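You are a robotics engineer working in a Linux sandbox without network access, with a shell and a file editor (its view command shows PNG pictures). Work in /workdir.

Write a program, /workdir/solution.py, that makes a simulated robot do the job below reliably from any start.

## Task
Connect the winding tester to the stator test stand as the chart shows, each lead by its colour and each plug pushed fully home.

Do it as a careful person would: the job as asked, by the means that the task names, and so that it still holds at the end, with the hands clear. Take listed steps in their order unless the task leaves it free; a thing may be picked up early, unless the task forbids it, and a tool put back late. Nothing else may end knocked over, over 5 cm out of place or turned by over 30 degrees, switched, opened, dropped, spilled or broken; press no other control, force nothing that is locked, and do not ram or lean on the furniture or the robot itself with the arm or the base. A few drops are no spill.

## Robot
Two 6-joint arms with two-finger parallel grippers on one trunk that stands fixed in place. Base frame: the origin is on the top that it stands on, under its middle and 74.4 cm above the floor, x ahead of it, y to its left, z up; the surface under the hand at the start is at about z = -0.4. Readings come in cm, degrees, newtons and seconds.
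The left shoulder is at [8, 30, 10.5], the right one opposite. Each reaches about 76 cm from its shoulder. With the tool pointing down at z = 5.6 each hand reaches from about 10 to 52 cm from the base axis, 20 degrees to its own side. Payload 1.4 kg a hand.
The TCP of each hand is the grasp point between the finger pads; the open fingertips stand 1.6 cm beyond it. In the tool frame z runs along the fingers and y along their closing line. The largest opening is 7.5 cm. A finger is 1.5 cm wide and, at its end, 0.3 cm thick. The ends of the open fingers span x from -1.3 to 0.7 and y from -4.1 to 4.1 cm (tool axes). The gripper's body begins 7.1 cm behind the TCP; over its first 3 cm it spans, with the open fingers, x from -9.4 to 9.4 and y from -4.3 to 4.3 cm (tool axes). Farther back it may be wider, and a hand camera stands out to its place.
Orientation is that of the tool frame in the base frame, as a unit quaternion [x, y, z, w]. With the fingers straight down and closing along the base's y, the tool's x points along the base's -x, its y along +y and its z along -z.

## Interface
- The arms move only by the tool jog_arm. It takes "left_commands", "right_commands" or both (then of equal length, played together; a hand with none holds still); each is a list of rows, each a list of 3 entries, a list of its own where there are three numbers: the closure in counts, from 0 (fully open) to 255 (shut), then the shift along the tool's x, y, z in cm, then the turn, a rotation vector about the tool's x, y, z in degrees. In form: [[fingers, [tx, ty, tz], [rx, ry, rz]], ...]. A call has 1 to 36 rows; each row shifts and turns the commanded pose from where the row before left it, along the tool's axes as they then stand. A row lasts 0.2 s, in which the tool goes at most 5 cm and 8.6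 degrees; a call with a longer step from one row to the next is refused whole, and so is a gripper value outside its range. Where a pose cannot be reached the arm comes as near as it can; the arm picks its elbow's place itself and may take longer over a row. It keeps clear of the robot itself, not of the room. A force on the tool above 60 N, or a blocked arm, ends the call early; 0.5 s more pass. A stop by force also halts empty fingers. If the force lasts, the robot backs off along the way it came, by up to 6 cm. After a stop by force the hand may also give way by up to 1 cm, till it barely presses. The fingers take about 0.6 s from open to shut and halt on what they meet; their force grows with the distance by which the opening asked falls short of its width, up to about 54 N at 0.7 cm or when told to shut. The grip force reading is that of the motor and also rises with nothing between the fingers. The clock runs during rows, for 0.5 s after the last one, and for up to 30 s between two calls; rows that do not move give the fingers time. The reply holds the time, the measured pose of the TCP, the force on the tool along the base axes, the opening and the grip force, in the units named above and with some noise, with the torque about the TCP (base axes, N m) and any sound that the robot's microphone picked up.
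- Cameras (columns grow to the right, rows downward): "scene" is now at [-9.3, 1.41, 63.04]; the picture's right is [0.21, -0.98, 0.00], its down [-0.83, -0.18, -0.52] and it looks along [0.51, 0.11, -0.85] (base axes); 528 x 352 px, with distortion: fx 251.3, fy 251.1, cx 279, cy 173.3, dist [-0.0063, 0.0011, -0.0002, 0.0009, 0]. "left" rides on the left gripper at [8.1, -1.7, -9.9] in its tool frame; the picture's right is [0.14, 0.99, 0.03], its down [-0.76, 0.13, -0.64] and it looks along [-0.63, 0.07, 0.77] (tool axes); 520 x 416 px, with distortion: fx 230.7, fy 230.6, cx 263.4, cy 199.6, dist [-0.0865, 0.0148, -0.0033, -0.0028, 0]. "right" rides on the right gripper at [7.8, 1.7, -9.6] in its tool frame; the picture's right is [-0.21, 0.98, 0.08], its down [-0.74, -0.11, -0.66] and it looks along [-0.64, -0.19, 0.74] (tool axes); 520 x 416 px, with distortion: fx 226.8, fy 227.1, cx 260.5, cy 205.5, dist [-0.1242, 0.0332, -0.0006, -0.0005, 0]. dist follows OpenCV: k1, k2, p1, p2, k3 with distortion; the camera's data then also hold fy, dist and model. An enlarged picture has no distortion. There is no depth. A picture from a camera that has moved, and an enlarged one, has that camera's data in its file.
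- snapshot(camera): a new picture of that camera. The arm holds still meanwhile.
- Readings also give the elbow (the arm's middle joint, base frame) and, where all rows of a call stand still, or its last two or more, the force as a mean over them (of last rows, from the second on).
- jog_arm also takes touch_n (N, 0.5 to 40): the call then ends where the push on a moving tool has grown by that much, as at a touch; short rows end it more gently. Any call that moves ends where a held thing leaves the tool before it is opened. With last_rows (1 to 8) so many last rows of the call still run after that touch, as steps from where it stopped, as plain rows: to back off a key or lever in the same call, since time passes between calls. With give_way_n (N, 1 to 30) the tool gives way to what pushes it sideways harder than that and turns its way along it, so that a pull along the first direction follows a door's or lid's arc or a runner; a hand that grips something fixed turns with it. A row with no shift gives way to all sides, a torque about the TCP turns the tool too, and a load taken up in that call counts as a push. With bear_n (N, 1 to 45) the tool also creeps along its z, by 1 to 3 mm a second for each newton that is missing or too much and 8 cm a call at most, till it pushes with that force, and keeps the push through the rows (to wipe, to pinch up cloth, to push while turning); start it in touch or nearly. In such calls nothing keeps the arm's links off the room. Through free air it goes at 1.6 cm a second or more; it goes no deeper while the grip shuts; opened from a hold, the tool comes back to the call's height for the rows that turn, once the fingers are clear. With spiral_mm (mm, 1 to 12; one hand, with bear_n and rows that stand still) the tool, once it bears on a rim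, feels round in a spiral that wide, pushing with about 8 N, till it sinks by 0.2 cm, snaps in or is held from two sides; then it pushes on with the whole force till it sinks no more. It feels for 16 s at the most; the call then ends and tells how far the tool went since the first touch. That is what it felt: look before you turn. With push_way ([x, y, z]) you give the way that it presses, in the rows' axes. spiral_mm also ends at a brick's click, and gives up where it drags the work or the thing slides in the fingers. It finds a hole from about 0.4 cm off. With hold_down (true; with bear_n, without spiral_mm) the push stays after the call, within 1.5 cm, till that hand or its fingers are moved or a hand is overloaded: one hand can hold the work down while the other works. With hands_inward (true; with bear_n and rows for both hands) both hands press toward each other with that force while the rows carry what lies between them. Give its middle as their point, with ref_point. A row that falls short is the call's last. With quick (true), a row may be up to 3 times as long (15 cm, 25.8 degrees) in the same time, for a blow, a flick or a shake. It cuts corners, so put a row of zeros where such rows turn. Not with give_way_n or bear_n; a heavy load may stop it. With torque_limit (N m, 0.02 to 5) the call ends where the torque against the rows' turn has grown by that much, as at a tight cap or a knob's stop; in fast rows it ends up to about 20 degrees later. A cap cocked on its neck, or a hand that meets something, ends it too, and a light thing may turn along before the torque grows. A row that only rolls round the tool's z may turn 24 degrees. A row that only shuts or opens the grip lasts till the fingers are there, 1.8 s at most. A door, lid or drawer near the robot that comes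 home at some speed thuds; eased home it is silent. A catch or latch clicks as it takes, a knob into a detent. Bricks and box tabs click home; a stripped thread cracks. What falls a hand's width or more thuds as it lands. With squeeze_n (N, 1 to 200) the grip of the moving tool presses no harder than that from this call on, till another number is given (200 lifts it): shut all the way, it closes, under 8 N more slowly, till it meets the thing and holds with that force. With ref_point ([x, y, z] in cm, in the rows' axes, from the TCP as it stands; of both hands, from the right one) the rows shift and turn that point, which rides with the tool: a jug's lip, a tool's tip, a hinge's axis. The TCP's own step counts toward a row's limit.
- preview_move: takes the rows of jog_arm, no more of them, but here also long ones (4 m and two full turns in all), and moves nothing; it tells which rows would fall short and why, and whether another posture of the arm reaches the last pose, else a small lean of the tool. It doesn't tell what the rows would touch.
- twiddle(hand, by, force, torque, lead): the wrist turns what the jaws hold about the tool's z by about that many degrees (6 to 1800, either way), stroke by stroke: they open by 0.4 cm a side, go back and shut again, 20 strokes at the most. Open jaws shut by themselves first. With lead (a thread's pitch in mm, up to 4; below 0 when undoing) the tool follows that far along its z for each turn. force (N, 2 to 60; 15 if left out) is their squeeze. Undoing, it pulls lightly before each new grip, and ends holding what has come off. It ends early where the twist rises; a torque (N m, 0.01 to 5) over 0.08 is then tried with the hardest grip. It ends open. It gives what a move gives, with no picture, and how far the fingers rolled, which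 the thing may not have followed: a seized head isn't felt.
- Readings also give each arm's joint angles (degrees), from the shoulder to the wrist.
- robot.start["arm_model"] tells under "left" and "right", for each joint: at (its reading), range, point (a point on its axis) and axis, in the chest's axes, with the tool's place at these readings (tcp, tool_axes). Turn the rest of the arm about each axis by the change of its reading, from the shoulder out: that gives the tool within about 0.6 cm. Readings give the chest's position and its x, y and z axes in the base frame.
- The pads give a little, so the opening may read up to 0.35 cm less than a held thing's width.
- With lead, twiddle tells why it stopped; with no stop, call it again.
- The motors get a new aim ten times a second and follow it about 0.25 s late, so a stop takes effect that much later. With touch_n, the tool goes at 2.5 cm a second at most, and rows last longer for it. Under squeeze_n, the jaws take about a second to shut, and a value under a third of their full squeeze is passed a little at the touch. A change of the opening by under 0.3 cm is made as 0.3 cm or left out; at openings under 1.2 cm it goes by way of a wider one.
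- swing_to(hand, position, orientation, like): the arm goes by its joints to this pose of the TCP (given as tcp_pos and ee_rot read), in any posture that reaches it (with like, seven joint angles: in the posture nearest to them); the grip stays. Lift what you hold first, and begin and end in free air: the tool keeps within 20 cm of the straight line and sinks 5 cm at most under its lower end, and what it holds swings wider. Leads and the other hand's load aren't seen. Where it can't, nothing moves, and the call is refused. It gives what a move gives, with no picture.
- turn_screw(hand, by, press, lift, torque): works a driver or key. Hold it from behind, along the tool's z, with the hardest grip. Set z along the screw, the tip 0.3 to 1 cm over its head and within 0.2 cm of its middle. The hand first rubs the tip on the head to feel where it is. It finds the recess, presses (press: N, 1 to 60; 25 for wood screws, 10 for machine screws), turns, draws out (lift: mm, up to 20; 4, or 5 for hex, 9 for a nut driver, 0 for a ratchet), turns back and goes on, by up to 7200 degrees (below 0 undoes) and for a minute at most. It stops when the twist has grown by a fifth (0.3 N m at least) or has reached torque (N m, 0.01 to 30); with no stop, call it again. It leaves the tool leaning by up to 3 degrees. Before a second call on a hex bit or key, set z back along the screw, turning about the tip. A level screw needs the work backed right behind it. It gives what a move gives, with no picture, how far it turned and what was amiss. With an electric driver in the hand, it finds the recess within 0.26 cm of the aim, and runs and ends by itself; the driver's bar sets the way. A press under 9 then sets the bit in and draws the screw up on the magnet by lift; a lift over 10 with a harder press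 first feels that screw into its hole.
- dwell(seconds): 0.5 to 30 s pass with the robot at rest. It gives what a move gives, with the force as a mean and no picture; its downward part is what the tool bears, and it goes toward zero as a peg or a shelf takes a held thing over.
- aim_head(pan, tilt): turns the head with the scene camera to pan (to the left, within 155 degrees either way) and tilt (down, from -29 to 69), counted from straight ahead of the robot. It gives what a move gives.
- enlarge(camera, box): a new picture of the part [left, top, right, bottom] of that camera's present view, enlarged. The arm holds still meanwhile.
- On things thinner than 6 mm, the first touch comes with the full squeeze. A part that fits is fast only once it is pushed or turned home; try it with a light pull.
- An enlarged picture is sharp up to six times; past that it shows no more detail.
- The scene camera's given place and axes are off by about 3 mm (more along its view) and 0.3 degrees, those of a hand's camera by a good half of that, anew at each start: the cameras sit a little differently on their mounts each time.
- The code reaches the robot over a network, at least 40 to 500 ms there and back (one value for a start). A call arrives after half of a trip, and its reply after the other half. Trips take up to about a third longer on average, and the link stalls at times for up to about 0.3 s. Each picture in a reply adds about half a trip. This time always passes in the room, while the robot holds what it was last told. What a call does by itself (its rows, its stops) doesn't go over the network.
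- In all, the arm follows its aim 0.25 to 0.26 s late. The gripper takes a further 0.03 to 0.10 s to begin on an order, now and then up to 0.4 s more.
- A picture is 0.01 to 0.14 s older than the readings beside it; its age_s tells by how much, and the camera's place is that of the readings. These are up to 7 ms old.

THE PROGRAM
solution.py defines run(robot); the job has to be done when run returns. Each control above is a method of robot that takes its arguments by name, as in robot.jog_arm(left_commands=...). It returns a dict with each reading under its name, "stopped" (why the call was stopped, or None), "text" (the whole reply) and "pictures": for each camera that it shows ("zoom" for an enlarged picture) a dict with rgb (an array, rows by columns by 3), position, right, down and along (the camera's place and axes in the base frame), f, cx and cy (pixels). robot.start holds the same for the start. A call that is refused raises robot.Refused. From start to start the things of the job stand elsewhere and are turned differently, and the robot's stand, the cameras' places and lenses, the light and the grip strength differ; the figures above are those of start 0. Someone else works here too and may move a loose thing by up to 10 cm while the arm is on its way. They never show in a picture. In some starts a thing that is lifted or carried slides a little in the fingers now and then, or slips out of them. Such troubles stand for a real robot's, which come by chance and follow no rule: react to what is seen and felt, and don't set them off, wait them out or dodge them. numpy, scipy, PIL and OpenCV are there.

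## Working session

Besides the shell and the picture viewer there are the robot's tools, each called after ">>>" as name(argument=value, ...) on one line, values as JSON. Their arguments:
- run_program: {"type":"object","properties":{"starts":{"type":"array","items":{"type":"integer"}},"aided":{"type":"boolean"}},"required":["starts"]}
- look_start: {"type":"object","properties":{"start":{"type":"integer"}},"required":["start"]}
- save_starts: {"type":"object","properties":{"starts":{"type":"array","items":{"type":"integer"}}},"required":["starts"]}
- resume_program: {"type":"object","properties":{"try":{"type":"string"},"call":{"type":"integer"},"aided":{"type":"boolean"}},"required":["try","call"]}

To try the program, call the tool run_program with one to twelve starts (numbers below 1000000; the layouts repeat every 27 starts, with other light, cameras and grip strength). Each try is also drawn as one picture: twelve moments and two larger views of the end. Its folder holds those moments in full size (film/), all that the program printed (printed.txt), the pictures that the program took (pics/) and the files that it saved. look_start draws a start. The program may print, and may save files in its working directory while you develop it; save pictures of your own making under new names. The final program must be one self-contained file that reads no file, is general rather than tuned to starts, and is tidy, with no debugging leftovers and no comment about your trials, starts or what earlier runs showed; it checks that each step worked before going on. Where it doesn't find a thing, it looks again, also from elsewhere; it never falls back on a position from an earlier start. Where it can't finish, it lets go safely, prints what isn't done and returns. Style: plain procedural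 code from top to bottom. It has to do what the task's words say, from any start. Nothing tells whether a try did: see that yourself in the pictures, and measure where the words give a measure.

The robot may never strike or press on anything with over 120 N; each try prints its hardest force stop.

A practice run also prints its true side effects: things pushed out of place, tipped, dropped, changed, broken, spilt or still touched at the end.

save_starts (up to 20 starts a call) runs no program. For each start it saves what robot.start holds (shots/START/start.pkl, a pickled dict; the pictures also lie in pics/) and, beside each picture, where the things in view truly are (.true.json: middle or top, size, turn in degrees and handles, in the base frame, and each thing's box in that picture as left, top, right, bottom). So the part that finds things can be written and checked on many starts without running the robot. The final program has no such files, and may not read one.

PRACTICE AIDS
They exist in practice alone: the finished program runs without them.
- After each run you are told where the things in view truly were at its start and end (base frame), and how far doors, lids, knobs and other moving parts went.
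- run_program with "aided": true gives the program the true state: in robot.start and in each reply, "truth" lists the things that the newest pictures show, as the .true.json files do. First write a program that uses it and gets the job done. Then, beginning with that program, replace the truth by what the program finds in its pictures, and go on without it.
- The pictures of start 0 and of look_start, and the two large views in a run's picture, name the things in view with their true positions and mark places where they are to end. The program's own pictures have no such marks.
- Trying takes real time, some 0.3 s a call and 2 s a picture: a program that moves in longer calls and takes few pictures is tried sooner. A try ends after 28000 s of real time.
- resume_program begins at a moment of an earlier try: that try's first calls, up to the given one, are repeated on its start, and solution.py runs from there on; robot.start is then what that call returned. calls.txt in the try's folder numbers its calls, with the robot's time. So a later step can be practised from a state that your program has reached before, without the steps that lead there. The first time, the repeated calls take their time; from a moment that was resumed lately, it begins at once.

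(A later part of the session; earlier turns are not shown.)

```bash
cd /workdir && cat parts/10_head.py parts/40_arms.py
```

```text
"""Connect the winding tester to the stator test stand as the chart shows.

Lengths are in cm and angles in degrees. A pose is a pair (position, 3 x 3 axes).
The sizes of the things are nominal; the scale seen at the sockets multiplies them.
"""
import itertools
import re

import cv2
import numpy as np
from scipy import ndimage
from scipy.optimize import least_squares, linear_sum_assignment
from scipy.spatial.distance import cdist
from scipy.spatial.transform import Rotation

HANDS = ("left", "right")
OTHER = {"left": "right", "right": "left"}
SIDE = {"left": 1.0, "right": -1.0}
COLOURS = ("red", "yellow", "blue", "black", "green")
TINTS = {"red": (1.05, -0.1), "yellow": (0.17, -1.2), "blue": (-0.45, 0.55), "green": (-0.8, -0.55)}
UP = np.array([0.0, 0.0, 1.0])

SOCKET_PITCH = 4.445
SOCKET_HEIGHT = 3.89
DISC_RADIUS = 0.88
DEVICE_WIDTH = 24.0
DEVICE_DEPTH = 13.0
PANEL_HEIGHT = {"tester": 11.2, "stand": 7.4}
STATOR_HEIGHT = 14.6
PLUG_HALF = np.array([1.667, 0.695, 0.695])
PLUG_ROUNDING = 0.3
PIN_LENGTH = 1.76
CABLE_LENGTH = 46.0

FULL_OPENING = 7.5
FINGER_CORNER = np.array([0.5, 0.0, 1.5])
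FINGER_SLOPE = ((0, 1.33, 3.1, 4.9, 5.64, 6.2, 6.6), (1.13, 2.43, 4.3, 5.93, 6.9, 8.2, 9.9))
FRICTION = np.array([0.35, 0.8, 0.85, 1.0, 0.55, 0.45])
STIFFNESS = np.radians([80.0, 80.0, 80.0, 10.0, 10.0, 10.0])
ARM_DOUBT = np.array([1.0, 1.0, 1.0, 2.5, 2.0, 2.5, 0.5, 0.4, 0.4, 0.15, 0.15, 0.15, 0.7, 0.7, 0.7])
PARKED = (26.0, 42.0, 25.0)
PLUGGING_TILT = 41.0
PICK_OPENING = 2.6
HOVER = 5.5
HOLE_SEARCH = ((0, 0), (0, 0), (0, 0), (0, 0.1), (0, -0.1), (0, 0), (0.12, 0), (-0.12, 0), (0, 0.25), (0, -0.25))

MAP_X = (4.0, 64.0)
MAP_Y = (-56.0, 54.0)
MAP_RES = 10.0
PRINT_RES = 20.0
PIXEL_ORIGIN = 0.5


# ---------------------------------------------------------------- geometry

def unit(v):
    return np.asarray(v, float) / np.linalg.norm(v, axis=-1, keepdims=True)


def turn(vector):
    return Rotation.from_rotvec(np.radians(vector)).as_matrix()


def turn_vector(axes):
    return np.degrees(Rotation.from_matrix(axes).as_rotvec())


def heading(direction):
    return np.degrees(np.arctan2(direction[1], direction[0]))


def wrap(angle):
    return (angle + 180.0) % 360.0 - 180.0


def chain(outer, inner):
    return outer[0] + outer[1] @ inner[0], outer[1] @ inner[1]


def invert(pose):
    return -pose[1].T @ pose[0], pose[1].T


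def place(pose, points):
    return pose[0] + np.asarray(points, float) @ pose[1].T


def nudge(pose, change):
    """The pose shifted along and turned about its own axes."""
    return chain(pose, (np.asarray(change[:3], float), turn(change[3:])))


def gap(pose, goal):
    """Shift and turn, in the outer axes, that lead from the pose to the goal."""
    return np.r_[goal[0] - pose[0], turn_vector(goal[1] @ pose[1].T)]


# ---------------------------------------------------------------- pictures

def as_view(picture):
    axes = np.array([picture["right"], picture["down"], picture["along"]], float).T
    return {"image": np.asarray(picture["rgb"], np.float32),
            "pose": (np.array(picture["position"], float), Rotation.from_matrix(axes).as_matrix()),
            "f": np.array([picture["f"], picture.get("fy", picture["f"])], float),
            "centre": np.array([picture["cx"], picture["cy"]], float) - PIXEL_ORIGIN,
            "dist": picture.get("dist")}


def project(view, points):
    local = (np.asarray(points, float) - view["pose"][0]) @ view["pose"][1]
    depth = np.maximum(local[..., 2], 1e-3)
    x, y = np.clip(local[..., 0] / depth, -50, 50), np.clip(local[..., 1] / depth, -50, 50)
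    if view["dist"] is not None:
        k1, k2, p1, p2, k3 = view["dist"]
        r2 = np.minimum(x * x + y * y, 3.0)
        radial = 1 + r2 * (k1 + r2 * (k2 + r2 * k3))
        x, y = (x * radial + 2 * p1 * x * y + p2 * (r2 + 2 * x * x),
                y * radial + p1 * (r2 + 2 * y * y) + 2 * p2 * x * y)
    return np.stack([x, y], -1) * view["f"] + view["centre"]


def resample(view, points):
    """The picture's colours at a grid of points, and how far inside the picture each lies."""
    pixels = project(view, points).astype(np.float32)
    rows, columns = view["image"].shape[:2]
    inside = np.minimum(pixels, [columns - 1, rows - 1] - pixels).min(-1)
    pixels = np.clip(pixels, -2, max(rows, columns) + 2)
    image = cv2.remap(view["image"], pixels, None, cv2.INTER_CUBIC, borderMode=cv2.BORDER_REPLICATE)
    return np.clip(image, 0, 255), inside


def sample(image, pixels):
    """Bilinear samples at an array of (column, row) pairs."""
    pixels = np.asarray(pixels, np.float32)
    flat = pixels.reshape(-1, pixels.shape[-2], 2)
    values = cv2.remap(image, flat, None, cv2.INTER_LINEAR, borderMode=cv2.BORDER_REPLICATE)
    return values.reshape(pixels.shape[:-1] + image.shape[2:])


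def blur(image, sigma):
    return cv2.GaussianBlur(image, (0, 0), sigma)


def map_points(height):
    x, y = np.meshgrid(np.arange(MAP_X[1], MAP_X[0], -1 / MAP_RES),
                       np.arange(MAP_Y[1], MAP_Y[0], -1 / MAP_RES), indexing="ij")
    return np.stack([x, y, np.full_like(x, height)], -1)


def map_pixels(points):
    points = np.asarray(points, float)
    return np.stack([MAP_Y[1] - points[..., 1], MAP_X[1] - points[..., 0]], -1) * MAP_RES


def table_map(views, height):
    """The pictures laid together on a level plane, as if seen from above."""
    points = map_points(height)
    image = np.zeros(points.shape, np.float32)
    best = np.full(points.shape[:2], -1e9)
    for view in views:
        part, inside = resample(view, points)
        image[inside > best] = part[inside > best]
        best = np.maximum(best, inside)
    return image, best > 0


def peak_offset(before, at, after):
    """Where the parabola through three samples peaks, counted from the middle one."""
    return np.clip(0.5 * (after - before) / np.maximum(2 * at - before - after, 1e-9), -1, 1)


def circle(count):
    angles = np.arange(count) * 2 * np.pi / count
    return np.stack([np.cos(angles), np.sin(angles)], -1)


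# ---------------------------------------------------------------- the arms
# Each arm has the maker's model, in which rows are commanded, and a fitted one,
# which tells where the hand truly is among the things that the head camera has seen.

def read_pose(reply, hand):
    return np.array(reply[f"{hand}_tcp_pos"], float), Rotation.from_quat(reply[f"{hand}_ee_rot"]).as_matrix()


def new_arm(start, hand):
    given = start["arm_model"][hand]
    chest = np.array(start["chest position"], float), np.array(start["chest axes"], float).T
    moving = np.linalg.norm(given["axis"], axis=1) > 0.5
    tool = np.array(given["tcp"], float), Rotation.from_matrix(np.transpose(given["tool_axes"])).as_matrix()
    model = {"at": np.array(given["at"])[moving], "range": np.array(given["range"])[moving],
             "points": place(chest, given["point"])[moving],
             "axes": unit(np.array(given["axis"])[moving] @ chest[1].T), "tool": chain(chest, tool)}
    return {"model": model, "fitted": model, "moving": moving, "sightings": [],
            "mount": chain(invert(read_pose(start, hand)), as_view(start["pictures"][hand])["pose"]),
            "aim": model["at"], "lead": np.outer([-1, 1], FRICTION), "gauged": False,
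            "opening": FULL_OPENING, "held": None, "biases": []}


def link_frames(model, joints):
    """For rows of joint angles: the tool's poses, and each joint's places and axes."""
    joints = np.atleast_2d(joints)
    position, axes = np.zeros((len(joints), 3)), np.eye(3)
    anchors, hinges = [], []
    for axis, point, angles in zip(model["axes"], model["points"], (joints - model["at"]).T):
        anchors.append(position + axes @ point)
        axes = axes @ turn(np.outer(angles, axis))
        hinges.append(axes @ axis)
        position = anchors[-1] - axes @ point
    return chain((position, axes), model["tool"]), np.array(anchors), np.array(hinges)


def forward(model, joints):
    """For rows of joint angles: the tool's positions, its axes, and their change with each joint."""
    (position, axes), anchors, hinges = link_frames(model, joints)
    shifts = np.radians(np.cross(hinges, position - anchors))
    return position, axes, np.concatenate([shifts, hinges], -1).transpose(1, 2, 0)


def pose_at(model, joints):
    position, axes, _ = forward(model, joints)
    return position[0], axes[0]


def solve(model, poses):
    """Joint angles for a list of tool poses, and how many degrees each keeps from the joints' limits."""
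    positions, axes = np.array([pose[0] for pose in poses]), np.array([pose[1] for pose in poses])
    joints = np.tile(model["at"], (len(poses), 1))
    low, high = model["range"].T
    for _ in range(30):
        position, turned, rates = forward(model, joints)
        error = np.c_[positions - position, turn_vector(axes @ turned.transpose(0, 2, 1))]
        if np.abs(error).max() < 1e-3:
            break
        back = rates.transpose(0, 2, 1)
        step = np.linalg.solve(back @ rates + 1e-4 * np.eye(6), back @ error[..., None])[..., 0]
        joints = joints + step / np.maximum(np.abs(step).max(1, keepdims=True) / 20, 1)
        joints = np.c_[np.clip(joints, low, high)[:, :5], wrap(joints[:, 5])]
    room = np.minimum(joints - low, high - joints).min(1)
    return joints, np.where(np.abs(error).max(1) < 0.05, room, -90.0)


def read_joints(cell, hand):
    """The joint readings, sharpened by the finer reading of the tool's position."""
    arm = cell[hand]
    joints = np.array(cell["reply"][f"{hand}_joint angles"], float)[arm["moving"]]
    position, _, rates = forward(arm["model"], joints)
    return joints + np.linalg.pinv(rates[0, :3]) @ (read_pose(cell["reply"], hand)[0] - position[0])


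def tool_pose(cell, hand):
    return pose_at(cell[hand]["fitted"], read_joints(cell, hand))


def hand_axes(yaw, tilt, lean=0.0):
    """Fingers down, their sloping side facing yaw, their tips swung forward by tilt and leftward by lean."""
    return turn([0, 0, yaw]) @ turn([lean, 0, 0]) @ turn([0, 180 - tilt, 0])


def add_sighting(cell, hand, camera):
    """Refits the arm's model to one more sighting of where its camera truly is."""
    arm = cell[hand]
    arm["sightings"].append((read_joints(cell, hand), chain(camera, invert(arm["mount"]))))
    joints, tools = zip(*arm["sightings"])

    def fitted(errors):
        model, shift = arm["model"], errors[6:9]
        return {**model, "at": model["at"] - errors[:6], "points": model["points"] + shift,
                "tool": nudge((model["tool"][0] + shift, model["tool"][1]), errors[9:])}

    def misfit(errors):
        position, axes, _ = forward(fitted(errors), joints)
        shifts = np.array([tool[0] for tool in tools]) - position
        turns = turn_vector(np.array([tool[1] for tool in tools]) @ axes.transpose(0, 2, 1))
        return np.r_[np.arcsinh(np.r_[shifts / 0.15, turns / 0.4]).ravel(), errors / ARM_DOUBT]

    fit = least_squares(misfit, np.zeros(15))
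    note("arm fit", hand, fit.x, fit.cost)  #DBG
    arm["fitted"] = fitted(fit.x)


def rows_through(arm, aims):
    poses = list(zip(*forward(arm["model"], [arm["aim"], *aims])[:2]))
    closure = round(255 * (1 - arm["opening"] / FULL_OPENING))
    steps = [chain(invert(before), after) for before, after in zip(poses, poses[1:])]
    return [[closure, shift.round(6).tolist(), turn_vector(axes).round(6).tolist()] for shift, axes in steps]


def jog(cell, hand, aims):
    """Gives the arm these aims, one a row. False if the robot stopped it or let it fall short."""
    arm = cell[hand]
    for first in range(0, len(aims), 36):
        part = aims[first:first + 36]
        reply = cell["reply"] = cell["robot"].jog_arm(**{f"{hand}_commands": rows_through(arm, part)})
        cell["snaps"] += "snap" in str(reply.get("heard"))
        for l in [l for l in reply["text"].splitlines() if not l.startswith(("left_", "right_", "chest", "head", "time", "stops so")) and "allow a turn" not in l]: note("SAYS", l)  #DBG
        short = re.search(r"out of reach.*?row (\d+)", reply["text"])
        if reply["stopped"] or short:
            note("STOPPED", hand, reply["stopped"])  #DBG
            around = short and [arm["aim"], *part][int(short[1]) - 1:int(short[1]) + 1]
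            arm.update(aim=read_joints(cell, hand) if reply["stopped"] else np.mean(around, axis=0), gauged=False)
            return False
        arm["aim"] = part[-1]
    note("    drive", hand[0], len(aims), "q", read_joints(cell, hand).round(), "lead", aims[-1] - read_joints(cell, hand), "tcp", reply[hand + "_tcp_pos"], "F", reply[hand + "_contact_force"], "w", reply[hand + "_width"])  #DBG
    return True


def drive(cell, hand, path, pace=3.0, rest=0):
    """Leads the arm's aim through these joint angles at pace cm a row. False if the robot stopped it."""
    arm = cell[hand]
    aims = [arm["aim"]]
    for first, last in zip([arm["aim"], *path], path):
        position, axes, _ = forward(arm["model"], np.linspace(first, last, 60))
        turns = np.linalg.norm(turn_vector(axes[1:] @ axes[:-1].transpose(0, 2, 1)), axis=1)
        cost = np.r_[0, np.cumsum(np.maximum(np.linalg.norm(np.diff(position, axis=0), axis=1) / pace,
                                             turns / min(7.5, 3 * pace)) + 1e-9)]
        marks = np.linspace(0, cost[-1], int(np.ceil(cost[-1])) + 1)[1:]
        aims.extend(first + np.outer(np.interp(marks, cost, np.linspace(0, 1, 60)), last - first))
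    return jog(cell, hand, aims[1:] + aims[-1:] * rest)


def set_fingers(cell, hand, opening):
    """Opens or shuts the fingers and tells the width that they come to."""
    cell[hand]["opening"] = opening
    drive(cell, hand, [], rest=4)
    return cell["reply"][f"{hand}_width"]


def leads(arm, ways):
    """How far the aim has to run ahead of each joint that is to turn this way (-1, 0 or 1)."""
    return arm["lead"].mean(0) + ways * (arm["lead"][1] - arm["lead"][0]) / 2


def strain(arm, joints, point, force):
    """How far the aim has to lie beyond the joints for a point of the tool to bear on something with this force."""
    _, axes, rates = forward(arm["fitted"], joints)
    return rates[0].T @ np.r_[np.degrees(force), np.cross(axes[0] @ point, force)] / 100 / STIFFNESS


def move(cell, hand, path, pace=3.0):
    """Like drive, but makes up for the joints' friction."""
    corners = np.array([read_joints(cell, hand), *path])
    ways = np.clip(np.diff(corners, axis=0) / 0.3, -1, 1)
    aims = [joints + leads(cell[hand], 0.85 * way)
            for first, last, way in zip(corners, corners[1:], ways) for joints in (first, last)]
    return drive(cell, hand, aims, pace, rest=2)


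def settle(cell, hand, goal, within, free):
    """Creeps up on these joint angles till no joint leaves the tool off by more than within cm.

    What is left over in free air tells the joints' friction in this posture."""
    arm = cell[hand]
    levers = np.maximum(np.linalg.norm(forward(arm["model"], goal)[2][0, :3], axis=0), 0.1)
    for _ in range(2):
        before = read_joints(cell, hand)
        ways = np.sign(goal - before) * (np.abs(goal - before) * levers > within)
        if not ways.any():
            break
        aim = np.where(ways, goal, before) + leads(arm, ways)
        if not drive(cell, hand, [before + leads(arm, 0), aim], rest=3):
            break
        ahead = aim - read_joints(cell, hand)
        note("  settle", hand, goal - before, "->", goal - read_joints(cell, hand), "lead", ahead)  #DBG
        for row, way in enumerate((-1, 1)):
            learnt = np.clip(ahead, way * FRICTION - 1.0, way * FRICTION + 1.0)
            arm["lead"][row] += np.where(free & (ways == way), 0.8 * (learnt - arm["lead"][row]), 0)


def gauge(cell, hand):
    """Rocks all joints in free air to learn their friction and where the robot's aim lies."""
    arm = cell[hand]
    middle, rock = arm["aim"], 4.0 * np.array([1, 1, -1, 1, 1, 1])
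    behind = []
    for way in (1, -1):
        if not drive(cell, hand, [middle - way * rock / 2, middle + way * rock], pace=1.0, rest=3):
            return
        behind.append(arm["aim"] - read_joints(cell, hand))
    arm.update(aim=arm["aim"] - np.mean(behind, axis=0), gauged=True,
               lead=np.outer([-1, 1], np.abs(behind[0] - behind[1]) / 2))
    note("gauge", hand, np.mean(behind, axis=0), arm["lead"][1])  #DBG


# ---------------------------------------------------------------- keeping clear

def hand_cloud(arm, opening):
    """Points on the fingers, the gripper's body, its motor and its camera, in the tool's frame."""
    points = []
    for up in np.arange(0, 6.7, 1.1):
        ahead = np.interp(up, *FINGER_SLOPE)
        points += [(FINGER_CORNER[0] - along, side * (opening / 2 + 0.3 + 0.33 * up), FINGER_CORNER[2] - up)
                   for along in (0, ahead / 2, ahead) for side in (-1, 1)]
    points += itertools.product((-9.4, -6, -3, 0), (-4.6, 0, 4.6), (-5.5, -9.5))
    points += [(3.3 * x - 4.4, 3.3 * y, z) for x, y in circle(6) for z in (-14, -20)]
    points += list(place(arm["mount"], list(itertools.product((-1.6, 1.6), (-1.6, 1.6), (0, -2.6)))))
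    return np.array(points, float)


def device_boxes(device):
    """Boxes (pose, low corner, high corner) that hold a device and the plugs in it."""
    boxes = [([0, -DEVICE_WIDTH / 2, 0], [DEVICE_DEPTH, DEVICE_WIDTH / 2, PANEL_HEIGHT[device["kind"]]])]
    if device["kind"] == "stand":
        boxes += [([1.0, -10, 0], [DEVICE_DEPTH, 10, 10]), ([3.5, -6.5, 0], [DEVICE_DEPTH, 6.5, STATOR_HEIGHT])]
    for colour in device["plugged"]:
        socket = np.array([0, (2 - device["sockets"][colour]) * SOCKET_PITCH, SOCKET_HEIGHT])
        boxes.append((socket - PLUG_HALF * [2, 1, 1], socket + PLUG_HALF * [0, 1, 1]))
    return [(device["pose"], *((np.array(box) - SOCKET_HEIGHT * UP) * device["scale"])) for box in boxes]


def box_distance(box, points):
    local = place(invert(box[0]), points)
    beyond = np.maximum(box[1] - local, local - box[2])
    return np.linalg.norm(np.maximum(beyond, 0), axis=-1) + np.minimum(beyond.max(-1), 0)


def room_at(cell, points):
    """How far points are from the devices, the trunk and the arms' feet."""
    distances = [box_distance(box, points) for device in cell["devices"].values() for box in device_boxes(device)]
    distances.append(np.linalg.norm(points[..., :2], axis=-1) - 7.0)
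    for hand in HANDS:
        foot = cell[hand]["model"]["points"][0]
        distances.append(np.maximum(np.linalg.norm((points - foot)[..., :2], axis=-1) - 6.5, points[..., 2] - 16))
    return np.min(distances, axis=0)


def arm_cloud(arm, joints, opening):
    """For rows of joint angles, balls (centres and radii) that stand for the links, the hand and its plug."""
    (position, axes), anchors, _ = link_frames(arm["fitted"], joints)
    cloud = hand_cloud(arm, opening)
    if arm["held"]:
        cloud = np.r_[cloud, place(arm["held"], [[PLUG_HALF[0] + PIN_LENGTH, 0, 0]])]
    links = np.concatenate([np.linspace(anchors[2], anchors[3], 8), anchors[4:]]).transpose(1, 0, 2)
    return (np.concatenate([position[:, None] + cloud @ axes.transpose(0, 2, 1), links], axis=1),
            np.r_[np.zeros(len(cloud)), np.linspace(6.5, 4.0, 8), 4.0, 4.0])


def clearance(cell, hand, joints, opening):
    """For rows of joint angles, how near the arm and its plug come to anything but the bench."""
    other = cell[OTHER[hand]]
    centres, radii = arm_cloud(cell[hand], joints, opening)
    beside = arm_cloud(other, read_joints(cell, OTHER[hand]), other["opening"])
    return np.minimum((room_at(cell, centres) - radii).min(1), cloud_gap((centres, radii), beside))


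def cloud_gap(moving, standing):
    """For each posture of one arm, how near it comes to the other, allowing for the space between the balls."""
    return np.array([(cdist(centres, standing[0][0]) - moving[1][:, None] - standing[1]).min() - 2.0
                     for centres in moving[0]])


def shifted(pose, shift):
    return pose[0] + shift, pose[1]


def travel(cell, hand, goal, pace=3.5):
    """Takes the tool to a pose, on the lowest way that keeps clear. False if it didn't get there."""
    arm = cell[hand]
    here, now = tool_pose(cell, hand), read_joints(cell, hand)
    best = -np.inf, None
    for rise, back in ((0, 0), (3, 0), (2, 4), (7, 0), (6, 7), (12, 0), (12, 7), (18, 0)):
        top = min(here[0][2], goal[0][2]) + rise
        vias = [shifted(pose, [-back, 0, max(top - pose[0][2], 0)]) for pose in (here, goal)] if rise else []
        path, room = solve(arm["fitted"], vias + [goal])
        if room.min() < 0:
            continue
        fine = np.concatenate([np.linspace(first, last, 25) for first, last in zip([now, *path], path)])
        clear = clearance(cell, hand, fine, arm["opening"])
        heights = forward(arm["fitted"], fine)[0][:, 2]
        spare = min(clear.min() - min(2.5, clear[0], clear[-1]),
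                    heights.min() - min(cell["table"] + 6, heights[0], heights[-1]))
        if spare > best[0]:
            best = spare, path
        if spare > -0.3:
            break
    note("  travel", hand, best[0], rise, room.min(), goal[0])  #DBG
    return best[0] > -2.0 and move(cell, hand, best[1], pace)


def glide(cell, hand, goal, pace=1.5, within=None):
    """Takes the tool to a pose in a straight line. False if it didn't get there."""
    here = tool_pose(cell, hand)
    change = gap(here, goal)
    count = int(np.linalg.norm(change[:3]) // 5) + 1
    path, room = solve(cell[hand]["fitted"], [(here[0] + share * change[:3], turn(share * change[3:]) @ here[1])
                                              for share in np.arange(1, count + 1) / count])
    if room.min() < 0 or not move(cell, hand, path, pace):
        return False
    if within:
        settle(cell, hand, path[-1], within, goal[0][2] > cell["table"] + 3)
    return True


def park(cell, hand):
    """Takes a hand up and out of the head camera's view of the work."""
    goal = np.array(PARKED) * [1, SIDE[hand], 1], hand_axes(30 * SIDE[hand], 35)
    if np.linalg.norm(tool_pose(cell, hand)[0] - goal[0]) > 5:
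        travel(cell, hand, goal, 4.5)
    if not cell[hand]["gauged"]:
        gauge(cell, hand)
```

```bash
cd /workdir && cat parts/70_plugging.py dev/x3.py
```

```text
# ---------------------------------------------------------------- plugging in
# A tip is the place of the pin's end, counted from the socket's mouth in the panel's axes.

def pin_end(cell):
    return np.array([(PLUG_HALF[0] + PIN_LENGTH) * cell["scale"], 0.0, 0.0])


def tool_for(cell, hand, mouth, tip):
    """The tool's pose that holds the plug square to the panel with its pin's end at tip."""
    return chain(chain(mouth, (tip - pin_end(cell), np.eye(3))), invert(cell[hand]["held"]))


def joints_for(cell, hand, mouth, tip):
    return solve(cell[hand]["fitted"], [tool_for(cell, hand, mouth, tip)])[0][0]


def sight_socket(cell, hand, device, colour):
    """The pose of the socket's mouth and the held plug's tip, as the hand's camera sees them."""
    panel = sight_panel(cell, hand, device)
    if not panel:
        return None, None
    mouth = socket_pose(device, colour, panel)
    return mouth, place(chain(invert(mouth), chain(tool_pose(cell, hand), cell[hand]["held"])), pin_end(cell))


def socket_pose(device, colour, panel):
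    return chain(panel, (socket_places(device)[device["sockets"][colour]], np.eye(3)))


def measure_held(cell, hand, colour):
    """Measures where the plug sits in the fingers. False if it doesn't sit as it was taken."""
    arm, tool = cell[hand], tool_pose(cell, hand)
    guess = chain(tool, arm["held"])
    view = close_up(cell, hand, guess[0], 5)
    pose, quality = fit_plug(cell, view, colour, guess, [0.4, 0.3, 0.3, 0.3, 0.05, 0.05], 0.6)
    note("held", colour, chain(invert(guess), pose)[0], quality)  #DBG
    if quality > 0.2:
        arm["held"] = chain(invert(tool), fit_pitch(cell, view, pose, 4.0))
    return holds_plug(cell, hand) and quality > 0.2


def inward_rates(arm, joints, mouth):
    """How many degrees each joint turns for a cm that the plug goes in."""
    return np.linalg.solve(forward(arm["fitted"], joints)[2][0], np.r_[mouth[1][:, 0], 0, 0, 0])


def run_up(cell, hand, mouth, tip, ways):
    """Backs off and brings the pin's end to tip, each joint turning the way it will turn going in."""
    arm, goal = cell[hand], joints_for(cell, hand, mouth, tip)
    back = goal - ways * np.maximum(0.6 * np.abs(inward_rates(arm, goal, mouth)), 0.7)
    path = [read_joints(cell, hand) + leads(arm, -ways), back + leads(arm, -ways), back + leads(arm, ways)]
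    return drive(cell, hand, path + list(np.linspace(back, goal, 4)[1:] + leads(arm, ways)), 1.5, rest=1)


def shove(cell, hand, mouth, force):
    """Pushes the plug on with this force, rocking the joints through their friction so that the pin doesn't bind."""
    arm, joints = cell[hand], read_joints(cell, hand)
    rates = inward_rates(arm, joints, mouth)
    aim = joints + 0.15 * rates + strain(arm, joints, arm["held"][0], force * mouth[1][:, 0])
    return drive(cell, hand, [aim + leads(arm, way * np.sign(rates)) for way in (0, 1, 1, -1, -1, 0, 1, 1, 1, 0)], 2.0)


def find_hole(cell, hand, device, colour, mouth):
    """Feeds the pin into the socket, drawing back after each miss. Gives the mouth's pose, or None."""
    arm = cell[hand]
    ways = np.sign(inward_rates(arm, joints_for(cell, hand, mouth, np.zeros(3)), mouth))
    trim, across = np.zeros(3), np.array([0, 1, 1])
    for count, (aside, up) in enumerate(HOLE_SEARCH):
        wanted = np.array([-0.85, aside, up + 0.1])
        for _ in range(4):
            if not run_up(cell, hand, mouth, wanted + trim, ways):
                return None
            mouth, tip = sight_socket(cell, hand, device, colour)
            if not mouth:
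                return None
            note("line", tip - wanted)  #DBG
            trim -= (0.9 if np.linalg.norm(tip - wanted) > 0.35 else 0.55) * (tip - wanted)
            if np.linalg.norm((tip - wanted) * across) < 0.14:
                break
        if count % 3 == 2 and not measure_held(cell, hand, colour):
            return None
        drive(cell, hand, [joints_for(cell, hand, mouth, wanted + trim + [1.3, 0, 0]) + leads(arm, ways)], 0.25, rest=1)
        for force in (2.5, 4.0, None):
            mouth, tip = sight_socket(cell, hand, device, colour)
            note("FED", colour, device["kind"], "wanted", wanted, "tip", tip)  #DBG
            if not mouth or tip[0] > 0.25:
                return mouth
            if not force or np.linalg.norm((tip - wanted) * across) > 0.22 or not shove(cell, hand, mouth, force):
                break
        trim -= 0.3 * np.clip(tip - wanted, -0.3, 0.3) * across
    return None


def choose_hold(cell, hand, device, colour, working):
    """Merit and pose for this hand's shut fingers on the device's top, beside the other arm's working joints."""
    arm, side = cell[hand], SIDE[hand]
    across = socket_places(device)[device["sockets"][colour], 1] / device["scale"]
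    tops = {"stand": [(9, 0, STATOR_HEIGHT)],
            "tester": [(x, share * across, PANEL_HEIGHT["tester"]) for x in (7, 10) for share in (0, 0.9)]}[device["kind"]]
    tops = place(device["pose"], (np.array(tops) - SOCKET_HEIGHT * UP) * device["scale"])
    outward = heading(tops[0] - arm["model"]["points"][0])
    tools = [(top - axes @ FINGER_CORNER, axes) for top in tops for axes in (
        hand_axes(outward - side * yaw, tilt) @ turn([0, 0, spin])
        for yaw, tilt, spin in itertools.product(range(-10, 61, 10), range(20, 81, 6), (-60, -30, 0, 30, 60)))]
    joints, room = solve(arm["fitted"], tools + [shifted(tool, 3 * UP) for tool in tools])
    centres, radii = arm_cloud(arm, joints[:len(tools)], 0.0)
    apart = cloud_gap((centres, radii), arm_cloud(cell[OTHER[hand]], working, 2 * PLUG_HALF[1]))
    tips = np.array([tool[0] for tool in tools])
    clear = (room_at(cell, centres) - radii + 9 * (np.linalg.norm(centres - tips[:, None], axis=-1) < 4)).min(1)
    merits = (np.min([apart / 3.5, (room.reshape(2, -1).min(0) - 5) / 15, clear / 1.2], axis=0).clip(max=1)
              - 0.4 * np.array([tool[1][2, 2] for tool in tools]))
    note("hold", hand, merits.max(), "apart", apart[merits.argmax()], "clear", clear[merits.argmax()], joints[merits.argmax()].round())  #DBG
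    return merits.max(), tools[merits.argmax()]


def plugging_hand(cell, device, colour):
    """The hand that is to plug this lead in, so that the other can hold the device."""
    mouth = socket_pose(device, colour, device["pose"])
    tools = [chain(chain(mouth, ([-back, 0, 0], np.eye(3))), plugging_grip(cell)) for back in (6, 1.5, -3)]
    merits = {}
    for hand in HANDS:
        joints, room = solve(cell[hand]["fitted"], tools)
        merits[hand] = (min(choose_hold(cell, OTHER[hand], device, colour, joints[1])[0], room.min() / 12, 1)
                        - np.linalg.norm(mouth[0] - cell[hand]["model"]["points"][0]) / 100)
    note("hands", colour, device["kind"], merits)  #DBG
    return max(HANDS, key=merits.get)


def relax(cell, hand):
    return drive(cell, hand, [read_joints(cell, hand) + leads(cell[hand], 0)], 2.0, rest=1)


def push(cell, hand, device, colour, forces, give):
    """Pushes with one force after another, till the plug snaps home (True) or the device has given so many cm."""
    snaps = cell["snaps"]
    mouth = first = sight_socket(cell, hand, device, colour)[0]
    for force in forces:
        if not mouth or (mouth[0] - first[0]) @ first[1][:, 0] > give + 0.015 * force:
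            break
        if not shove(cell, hand, mouth, force) or cell["snaps"] > snaps:
            note("SNAP", colour, device["kind"], force, [(tip, mouth and gap(first, mouth)[[0, 1, 5]]) for mouth, tip in [sight_socket(cell, hand, device, colour)]])  #DBG
            break
        mouth, tip = sight_socket(cell, hand, device, colour)
        note("PUSH", colour, device["kind"], force, tip, mouth and gap(first, mouth)[[0, 1, 5]], mouth and turn_vector(mouth[1].T @ chain(tool_pose(cell, hand), cell[hand]["held"])[1]).round(1))  #DBG
    relax(cell, hand)
    return cell["snaps"] > snaps


def press_home(cell, hand, device, colour):
    """Pushes the plug till it snaps home. If the device gives way, the other hand holds it."""
    if push(cell, hand, device, colour, (2, 3, 4, 5, 6, 7, 8, 9, 10, 12, 14, 16, 18, 22), 0.3):
        return True
    other, home = OTHER[hand], False
    merit, hold = choose_hold(cell, other, device, colour, read_joints(cell, hand))
    cell[other]["opening"] = 0.0
    if merit > 0.3 and travel(cell, other, shifted(hold, 3 * UP)):
        if glide(cell, other, shifted(hold, -0.9 * UP), 0.7):
            joints = read_joints(cell, other)
            load = strain(cell[other], joints, FINGER_CORNER, -16 * UP - 3 * device["pose"][1][:, 0])
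            note("touch", tool_pose(cell, other)[0] - hold[0], hold[0])  #DBG
            drive(cell, other, [joints + leads(cell[other], 0) + load], 1.5, rest=1)
            note("press", tool_pose(cell, other)[0] - hold[0], cell["reply"][other + "_contact_force"])  #DBG
            home = push(cell, hand, device, colour, (6, 8, 10, 12, 14, 16, 18, 21, 24, 28), 0.9)
            note("after", tool_pose(cell, other)[0] - hold[0])  #DBG
            relax(cell, other)
        glide(cell, other, shifted(hold, 3 * UP))
    park(cell, other)
    return home


def plug_in(cell, hand, device, colour):
    """Takes the held plug to its socket and pushes it home. False if it is still in the hand."""
    arm = cell[hand]
    before = tool_for(cell, hand, socket_pose(device, colour, device["pose"]), np.array([-2.0, 0, 0]))
    if not travel(cell, hand, shifted(before, 2.5 * UP), 2.5) or not measure_held(cell, hand, colour):
        return False
    mouth, _ = sight_socket(cell, hand, device, colour)
    snaps = cell["snaps"]
    if not (mouth and glide(cell, hand, tool_for(cell, hand, mouth, np.array([-1.3, 0, 0])), 1.0)
            and find_hole(cell, hand, device, colour, mouth)):
        glide(cell, hand, before)
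        return False
    device["plugged"][colour] = cell["snaps"] > snaps or press_home(cell, hand, device, colour)
    note("PLUGGED", colour, device["kind"], device["plugged"][colour])  #DBG
    relax(cell, hand)
    set_fingers(cell, hand, PICK_OPENING)
    arm["held"] = None
    glide(cell, hand, shifted(tool_pose(cell, hand), device["pose"][1] @ [-2.5, 0, 4.5]))
    return True


import pickle
XR=[]
def xshove(cell,hand,mouth,tip,force,variant):
    arm=cell[hand]; s=np.sign(force); goal=tip+[.15*s,0,0]
    joints=joints_for(cell,hand,mouth,goal); ways=s*np.sign(inward_rates(arm,joints,mouth))
    load=strain(arm,joints,arm['held'][0],force*mouth[1][:,0])
    if variant=='plain': return drive(cell,hand,[joints+load+leads(arm,ways)],1.0,rest=3)
    if variant=='rock': return drive(cell,hand,[joints+load+leads(arm,w*ways) for w in (0,1,1,-1,-1,0,1,1,1)],2.0)
    if variant=='wiggle':
        piv=chain(mouth,(goal*[.5,1,1],np.eye(3))); T=chain(invert(piv),tool_for(cell,hand,mouth,goal))
        Q=solve(arm['fitted'],[chain(nudge(piv,[0,0,0,0,p,y]),T) for p,y in ((0,0),(2.5,0),(-2.5,0),(0,0),(0,1.5),(0,-1.5),(0,0))])[0]
        return drive(cell,hand,list(Q+load+leads(arm,ways)),.5,rest=1)
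def xseries(cell,hand,device,colour,forces,variant):
    relax(cell,hand); snaps=cell['snaps']; mouth,tip=sight_socket(cell,hand,device,colour); first=mouth; out=[]
    for force in (0,)+forces:
        if force: xshove(cell,hand,mouth,tip,force,variant); mouth,tip=sight_socket(cell,hand,device,colour)
        mv=(mouth[0]-first[0])@first[1][:,0]; ang=turn_vector(mouth[1].T@chain(tool_pose(cell,hand),cell[hand]['held'])[1])
        XR.append(dict(hand=hand,kind=device['kind'],variant=variant,force=force,aim=cell[hand]['aim'],q=read_joints(cell,hand),W=np.r_[cell['reply'][hand+'_contact_force'],cell['reply'][hand+'_ft_torque']],mouth=mouth,tip=tip,mv=mv,ang=ang,snap=cell['snaps']>snaps,model=cell[hand]['fitted'],lead=cell[hand]['lead'].copy(),heard=cell['reply'].get('heard'),call=STAT['calls']))
        if cell['snaps']>snaps or abs(mv)>.3+.024*abs(force) or (force<0 and tip[0]<XR[-1-len(out)-1]['tip'][0]-.4): break
        if force: out.append(force)
    relax(cell,hand); pickle.dump(XR,open('R.pkl','wb'))
def press_home(cell,hand,device,colour):
    for variant in ('plain','wiggle','rock','plain'):
        xseries(cell,hand,device,colour,tuple(range(4,27,2)),variant)
        measure_held(cell,hand,colour)
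        xseries(cell,hand,device,colour,tuple(range(-4,-21,-2)),'wiggle')
        mouth,tip=sight_socket(cell,hand,device,colour)
        if tip[0]<.25 and not find_hole(cell,hand,device,colour,mouth): break
    XR.append(None)
    if XR.count(None)==2: MAXR[0]=0
    return True
```

```bash
cd /workdir && ls runs | tail -5 && cat > dev/g1.py <<'EOF'
import pickle,sys,numpy as np
np.set_printoptions(precision=2,suppress=True,linewidth=200)
for s in sys.argv[2:]:
    R=pickle.load(open(f'runs/{sys.argv[1]}_start{s}/R.pkl','rb'))
    print('## start',s)
    line=''
    for r in R:
        if r is None: print(line); line=''; print('--'); continue
        if r['force']==0:
            print(line); W0=r['W'][:3]@r['mouth'][1][:,0]
            line=f"{r['hand'][0]} {r['kind'][0]} {r['variant']} c{r['call']} tip{r['tip']} ang{r['ang'].round(1)}\n    "
        else:
            line+=f"{r['force']}:[W{r['W'][:3]@r['mouth'][1][:,0]:.0f} x{r['tip'][0]:.2f} m{r['mv']:.2f}{' '+str(r['heard']) if r['heard'] else ''}] "
    print(line)
EOF
python3 dev/g1.py 021 0 5
```

```text
020_start6
021_start0
021_start23
021_start5
021_start6
## start 0

l t plain c105 tip[ 0.31 -0.04  0.08] ang[0.  0.6 0.4]
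    4:[W-8 x0.32 m0.11] 6:[W-8 x0.37 m0.13] 8:[W-9 x0.85 m0.18] 10:[W-15 x1.07 m0.22] 12:[W-17 x1.39 m0.26 snap] 
l t wiggle c119 tip[ 0.81 -0.12  0.06] ang[0.3 2.9 0.3]
    -4:[W4 x0.81 m-0.11] -6:[W5 x0.78 m-0.17] -8:[W5 x0.56 m-0.31] -10:[W-0 x-4.33 m-0.13 pop] 
l t wiggle c166 tip[ 0.26 -0.01  0.08] ang[-0.   1.   0.5]
    4:[W-6 x0.87 m0.07] 6:[W-10 x1.04 m0.13] 8:[W-10 x1.46 m0.16 snap] 
l t wiggle c176 tip[ 0.88 -0.13  0.08] ang[0.5 1.4 0. ]
    -4:[W3 x0.87 m-0.11] -6:[W4 x0.78 m-0.21] -8:[W4 x0.36 m-0.29] 
l t rock c186 tip[ 0.36 -0.13  0.14] ang[-0.3 -0.6 -1. ]
    4:[W-10 x0.38 m0.11] 6:[W-13 x0.39 m0.15] 8:[W-14 x0.43 m0.20] 10:[W-14 x0.44 m0.25] 12:[W-15 x0.56 m0.29] 14:[W-19 x0.89 m0.32] 16:[W-24 x0.89 m0.38] 18:[W-25 x0.90 m0.42] 20:[W-27 x0.90 m0.54] 22:[W-26 x0.89 m0.85] 
l t wiggle c210 tip[ 1.08 -0.09  0.07] ang[0.5 0.1 0.7]
    -4:[W4 x1.05 m-0.10] -6:[W6 x0.97 m-0.21] -8:[W1 x-0.03 m-0.22] 
l t plain c253 tip[ 0.27 -0.02  0.07] ang[0.1 1.2 0.6]
    4:[W-4 x0.32 m0.10] 6:[W-5 x0.61 m0.12] 8:[W-9 x0.91 m0.14] 10:[W-14 x1.05 m0.20] 12:[W-16 x1.28 m0.27] 14:[W-22 x1.51 m0.28 snap] 
l t wiggle c269 tip[ 1.14 -0.08  0.06] ang[0.2 1.1 0.2]
    -4:[W1 x1.11 m-0.10] -6:[W6 x1.09 m-0.17] -8:[W5 x0.95 m-0.30] -10:[W1 x-0.34 m-0.32 pop] 
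--

l s plain c371 tip[ 0.37 -0.06  0.08] ang[1.2 1.  0.1]
    4:[W-2 x0.66 m0.15] 6:[W-7 x0.84 m0.24] 8:[W-6 x1.16 m0.30 snap] 
l s wiggle c381 tip[ 1.27 -0.05  0.11] ang[ 0.2 -0.4  0.1]
    -4:[W5 x1.16 m-0.39] -6:[W1 x-2.99 m-0.08 pop] 
l s wiggle c403 tip[ 0.73 -0.05  0.1 ] ang[ 0.6  0.9 -0. ]
    4:[W-3 x0.86 m0.15] 6:[W-3 x1.28 m0.21 snap] 
l s wiggle c411 tip[ 1.29 -0.05  0.11] ang[ 0.6 -0.1 -0.1]
    -4:[W6 x1.20 m-0.36] -6:[W2 x-2.84 m-0.05 pop] 
l s rock c429 tip[ 0.65 -0.05  0.1 ] ang[0.8 0.3 0.2]
    4:[W-10 x0.79 m0.14] 6:[W-11 x0.99 m0.20] 8:[W-14 x1.29 m0.26 snap] 
l s wiggle c439 tip[ 1.29 -0.05  0.1 ] ang[0.1 0.4 0.1]
    -4:[W4 x1.22 m-0.42] 
l s plain c445 tip[ 1.22 -0.05  0.1 ] ang[-0.  -0.4  0.2]
    4:[W-11 x1.22 m0.17] 6:[W-10 x1.23 m0.26] 8:[W-13 x1.29 m0.34] 10:[W-15 x1.29 m0.42] 12:[W-21 x1.29 m0.47] 14:[W-19 x1.29 m0.55] 16:[W-18 x1.29 m0.69] 
l s wiggle c463 tip[ 1.29 -0.05  0.11] ang[0.4 0.7 0.1]
    -4:[W1 x1.16 m-0.41] 
## start 5

l s plain c72 tip[ 0.4  -0.    0.05] ang[ 0.6 -0.1 -0.7]
    4:[W-8 x0.64 m0.17] 6:[W-11 x1.02 m0.22] 8:[W-13 x1.16 m0.31] 10:[W-13 x1.59 m0.35 snap] 
l s wiggle c84 tip[ 1.29 -0.05  0.07] ang[-0.   0.8  0. ]
    -4:[W4 x1.25 m-0.17] -6:[W-0 x-2.59 m0.08 pop] 
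--

l t plain c310 tip[ 0.38 -0.05  0.06] ang[ 0.1  1.2 -1.2]
    4:[W-4 x0.66 m0.08] 6:[W-9 x0.82 m0.07] 8:[W-10 x0.93 m0.13] 10:[W-12 x1.14 m0.16] 12:[W-18 x1.42 m0.19 snap] 
l t wiggle c324 tip[ 1.49 -0.05  0.06] ang[ 0.  -0.3 -1. ]
    -4:[W5 x1.21 m-0.07] -6:[W1 x0.16 m-0.10 pop] 
l t wiggle c346 tip[ 0.36 -0.02  0.07] ang[ 0.1  1.6 -1. ]
    4:[W-4 x1.03 m0.07] 6:[W-7 x1.49 m0.11 snap] 
l t wiggle c354 tip[ 1.49 -0.03  0.06] ang[ 0.2 -0.5 -0.9]
    -4:[W2 x1.09 m-0.10] -6:[W0 x0.09 m-0.12 pop] 
l t rock c372 tip[ 0.26 -0.02  0.03] ang[ 0.   1.3 -0.3]
    4:[W-5 x0.61 m0.07] 6:[W-7 x0.90 m0.09] 8:[W-10 x1.03 m0.12] 10:[W-12 x1.16 m0.16] 12:[W-17 x1.49 m0.19 snap] 
l t wiggle c386 tip[ 1.49 -0.03  0.06] ang[-0.4 -0.9 -0.6]
    -4:[W2 x1.12 m-0.06] -6:[W2 x0.02 m-0.10 pop] 
l t plain c404 tip[ 0.26 -0.03  0.04] ang[ 0.3  1.3 -0.3]
    4:[W-2 x0.49 m0.13] 6:[W-6 x0.90 m0.17] 8:[W-12 x1.04 m0.17] 10:[W-12 x1.28 m0.19] 12:[W-17 x1.50 m0.23 snap] 
l t wiggle c418 tip[ 1.5  -0.03  0.06] ang[-0.1 -0.4 -0.4]
    -4:[W4 x1.20 m-0.08] -6:[W1 x0.05 m-0.09 pop] 
```

```bash
cd /workdir && python3 dev/g1.py 021 6 23
```

```text
## start 6

r t plain c139 tip[ 0.29 -0.02  0.06] ang[-1.1  0.5  0.4]
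    4:[W-6 x0.32 m0.12] 6:[W-7 x0.37 m0.17] 8:[W-9 x0.43 m0.24] 10:[W-10 x0.91 m0.26] 12:[W-19 x0.98 m0.34] 14:[W-20 x1.00 m0.40] 16:[W-22 x1.05 m0.45] 18:[W-25 x1.15 m0.50] 20:[W-28 x1.16 m0.59] 22:[W-30 x1.16 m0.62] 24:[W-28 x1.51 m0.65 snap] 
r t wiggle c165 tip[1.47 0.01 0.06] ang[-0.3  0.4 -0. ]
    -4:[W6 x1.45 m-0.27] -6:[W5 x1.44 m-0.40] -8:[W7 x1.43 m-0.49] -10:[W9 x1.41 m-0.55] 
r t wiggle c177 tip[1.41 0.   0.09] ang[ 0.2 -1.4 -0.8]
    4:[W-8 x1.43 m0.22] 6:[W-9 x1.44 m0.28] 8:[W-12 x1.45 m0.32] 10:[W-15 x1.46 m0.39] 12:[W-16 x1.46 m0.44] 14:[W-17 x1.47 m0.49] 16:[W-20 x1.47 m0.55] 18:[W-24 x1.47 m0.60] 20:[W-23 x1.47 m0.65] 22:[W-25 x1.47 m0.72] 24:[W-29 x1.47 m0.77] 26:[W-29 x1.48 m1.14] 
r t wiggle c205 tip[1.5  0.01 0.08] ang[ 0.  -0.6 -0. ]
    -4:[W3 x1.48 m-0.29] -6:[W4 x1.47 m-0.44] -8:[W5 x1.45 m-0.54] 
r t rock c215 tip[ 1.45 -0.    0.09] ang[ 0.3 -1.4 -0.9]
    4:[W-10 x1.45 m0.25] 6:[W-13 x1.46 m0.30] 8:[W-14 x1.46 m0.35] 10:[W-13 x1.46 m0.41] 12:[W-18 x1.46 m0.46] 14:[W-18 x1.47 m0.52] 16:[W-22 x1.47 m0.58] 18:[W-24 x1.48 m0.62] 20:[W-23 x1.48 m0.66] 22:[W-28 x1.49 m0.72] 24:[W-29 x1.50 m0.79] 26:[W-29 x1.50 m0.97] 
r t wiggle c243 tip[1.5  0.01 0.08] ang[-0.6 -0.1  0.2]
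    -4:[W1 x1.49 m-0.31] -6:[W4 x1.47 m-0.46] 
## start 23

l t plain c382 tip[0.28 0.01 0.04] ang[-0.   0.5 -0.3]
    4:[W-6 x0.28 m0.09] 6:[W-9 x0.32 m0.16] 8:[W-10 x0.33 m0.22] 10:[W-13 x0.42 m0.24] 12:[W-12 x0.82 m0.31] 14:[W-19 x0.97 m0.35] 16:[W-24 x1.03 m0.39] 18:[W-26 x1.05 m0.42] 20:[W-25 x1.06 m0.44] 22:[W-29 x1.07 m0.51] 24:[W-28 x1.08 m0.54] 26:[W1 x1.15 m0.47] 
l t wiggle c410 tip[ 1.06 -0.01  0.07] ang[-0.3  0.1  0. ]
    -4:[W3 x1.05 m-0.13] -6:[W4 x1.03 m-0.23] -8:[W7 x1.01 m-0.37] -10:[W9 x0.99 m-0.42] -12:[W10 x0.94 m-0.46] -14:[W-1 x-5.83 m-0.24] 
--

r s plain c570 tip[0.34 0.02 0.06] ang[-0.8  0.3  1.9]
    4:[W-14 x0.38 m0.16] 6:[W-12 x0.62 m0.20] 8:[W-14 x0.84 m0.25] 10:[W-20 x0.93 m0.29] 12:[W-23 x0.97 m0.35] 14:[W-24 x0.97 m0.41] 16:[W-28 x0.97 m0.49] 18:[W-29 x0.97 m0.54] 20:[W-29 x1.00 m0.59] 22:[W-26 x1.36 m0.89 snap] 
r s wiggle c594 tip[1.47 0.02 0.06] ang[-0.1 -0.1  0.8]
    -4:[W5 x1.45 m-0.22] -6:[W7 x1.43 m-0.38] -8:[W9 x1.41 m-0.45] -10:[W10 x1.39 m-0.56] 
r s wiggle c606 tip[1.39 0.01 0.08] ang[ 0.  -0.7 -0.7]
    4:[W-12 x1.40 m0.15] 6:[W-11 x1.40 m0.17] 8:[W-16 x1.41 m0.24] 10:[W-15 x1.43 m0.29] 12:[W-17 x1.45 m0.33] 14:[W-20 x1.46 m0.37] 16:[W-20 x1.46 m0.45] 18:[W-22 x1.47 m0.68] 20:[W-12 x1.46 m3.17] 
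r s wiggle c628 tip[1.42 0.02 0.08] ang[-0.8 -1.7 -0.6]
    -4:[W1 x1.41 m-0.30] -6:[W5 x1.39 m-0.60] 
r s rock c636 tip[1.39 0.03 0.07] ang[-0.4 -0.5  0.1]
    4:[W-13 x1.40 m0.10] 6:[W-14 x1.40 m0.18] 8:[W-14 x1.41 m0.38] 10:[W-13 x1.41 m0.88] 
r s wiggle c648 tip[1.4  0.03 0.07] ang[-0.1  0.3  0.2]
    -4:[W3 x1.39 m-0.15] -6:[W5 x1.37 m-0.46] 
r s plain c656 tip[1.38 0.03 0.07] ang[-0.3 -0.   0.4]
    4:[W-13 x1.38 m0.09] 6:[W-12 x1.39 m0.22] 8:[W-15 x1.39 m0.50] 
r s wiggle c666 tip[1.42 0.03 0.05] ang[-0.1  0.9  0.7]
    -4:[W4 x1.40 m-0.22] -6:[W5 x1.39 m-0.54] 
```

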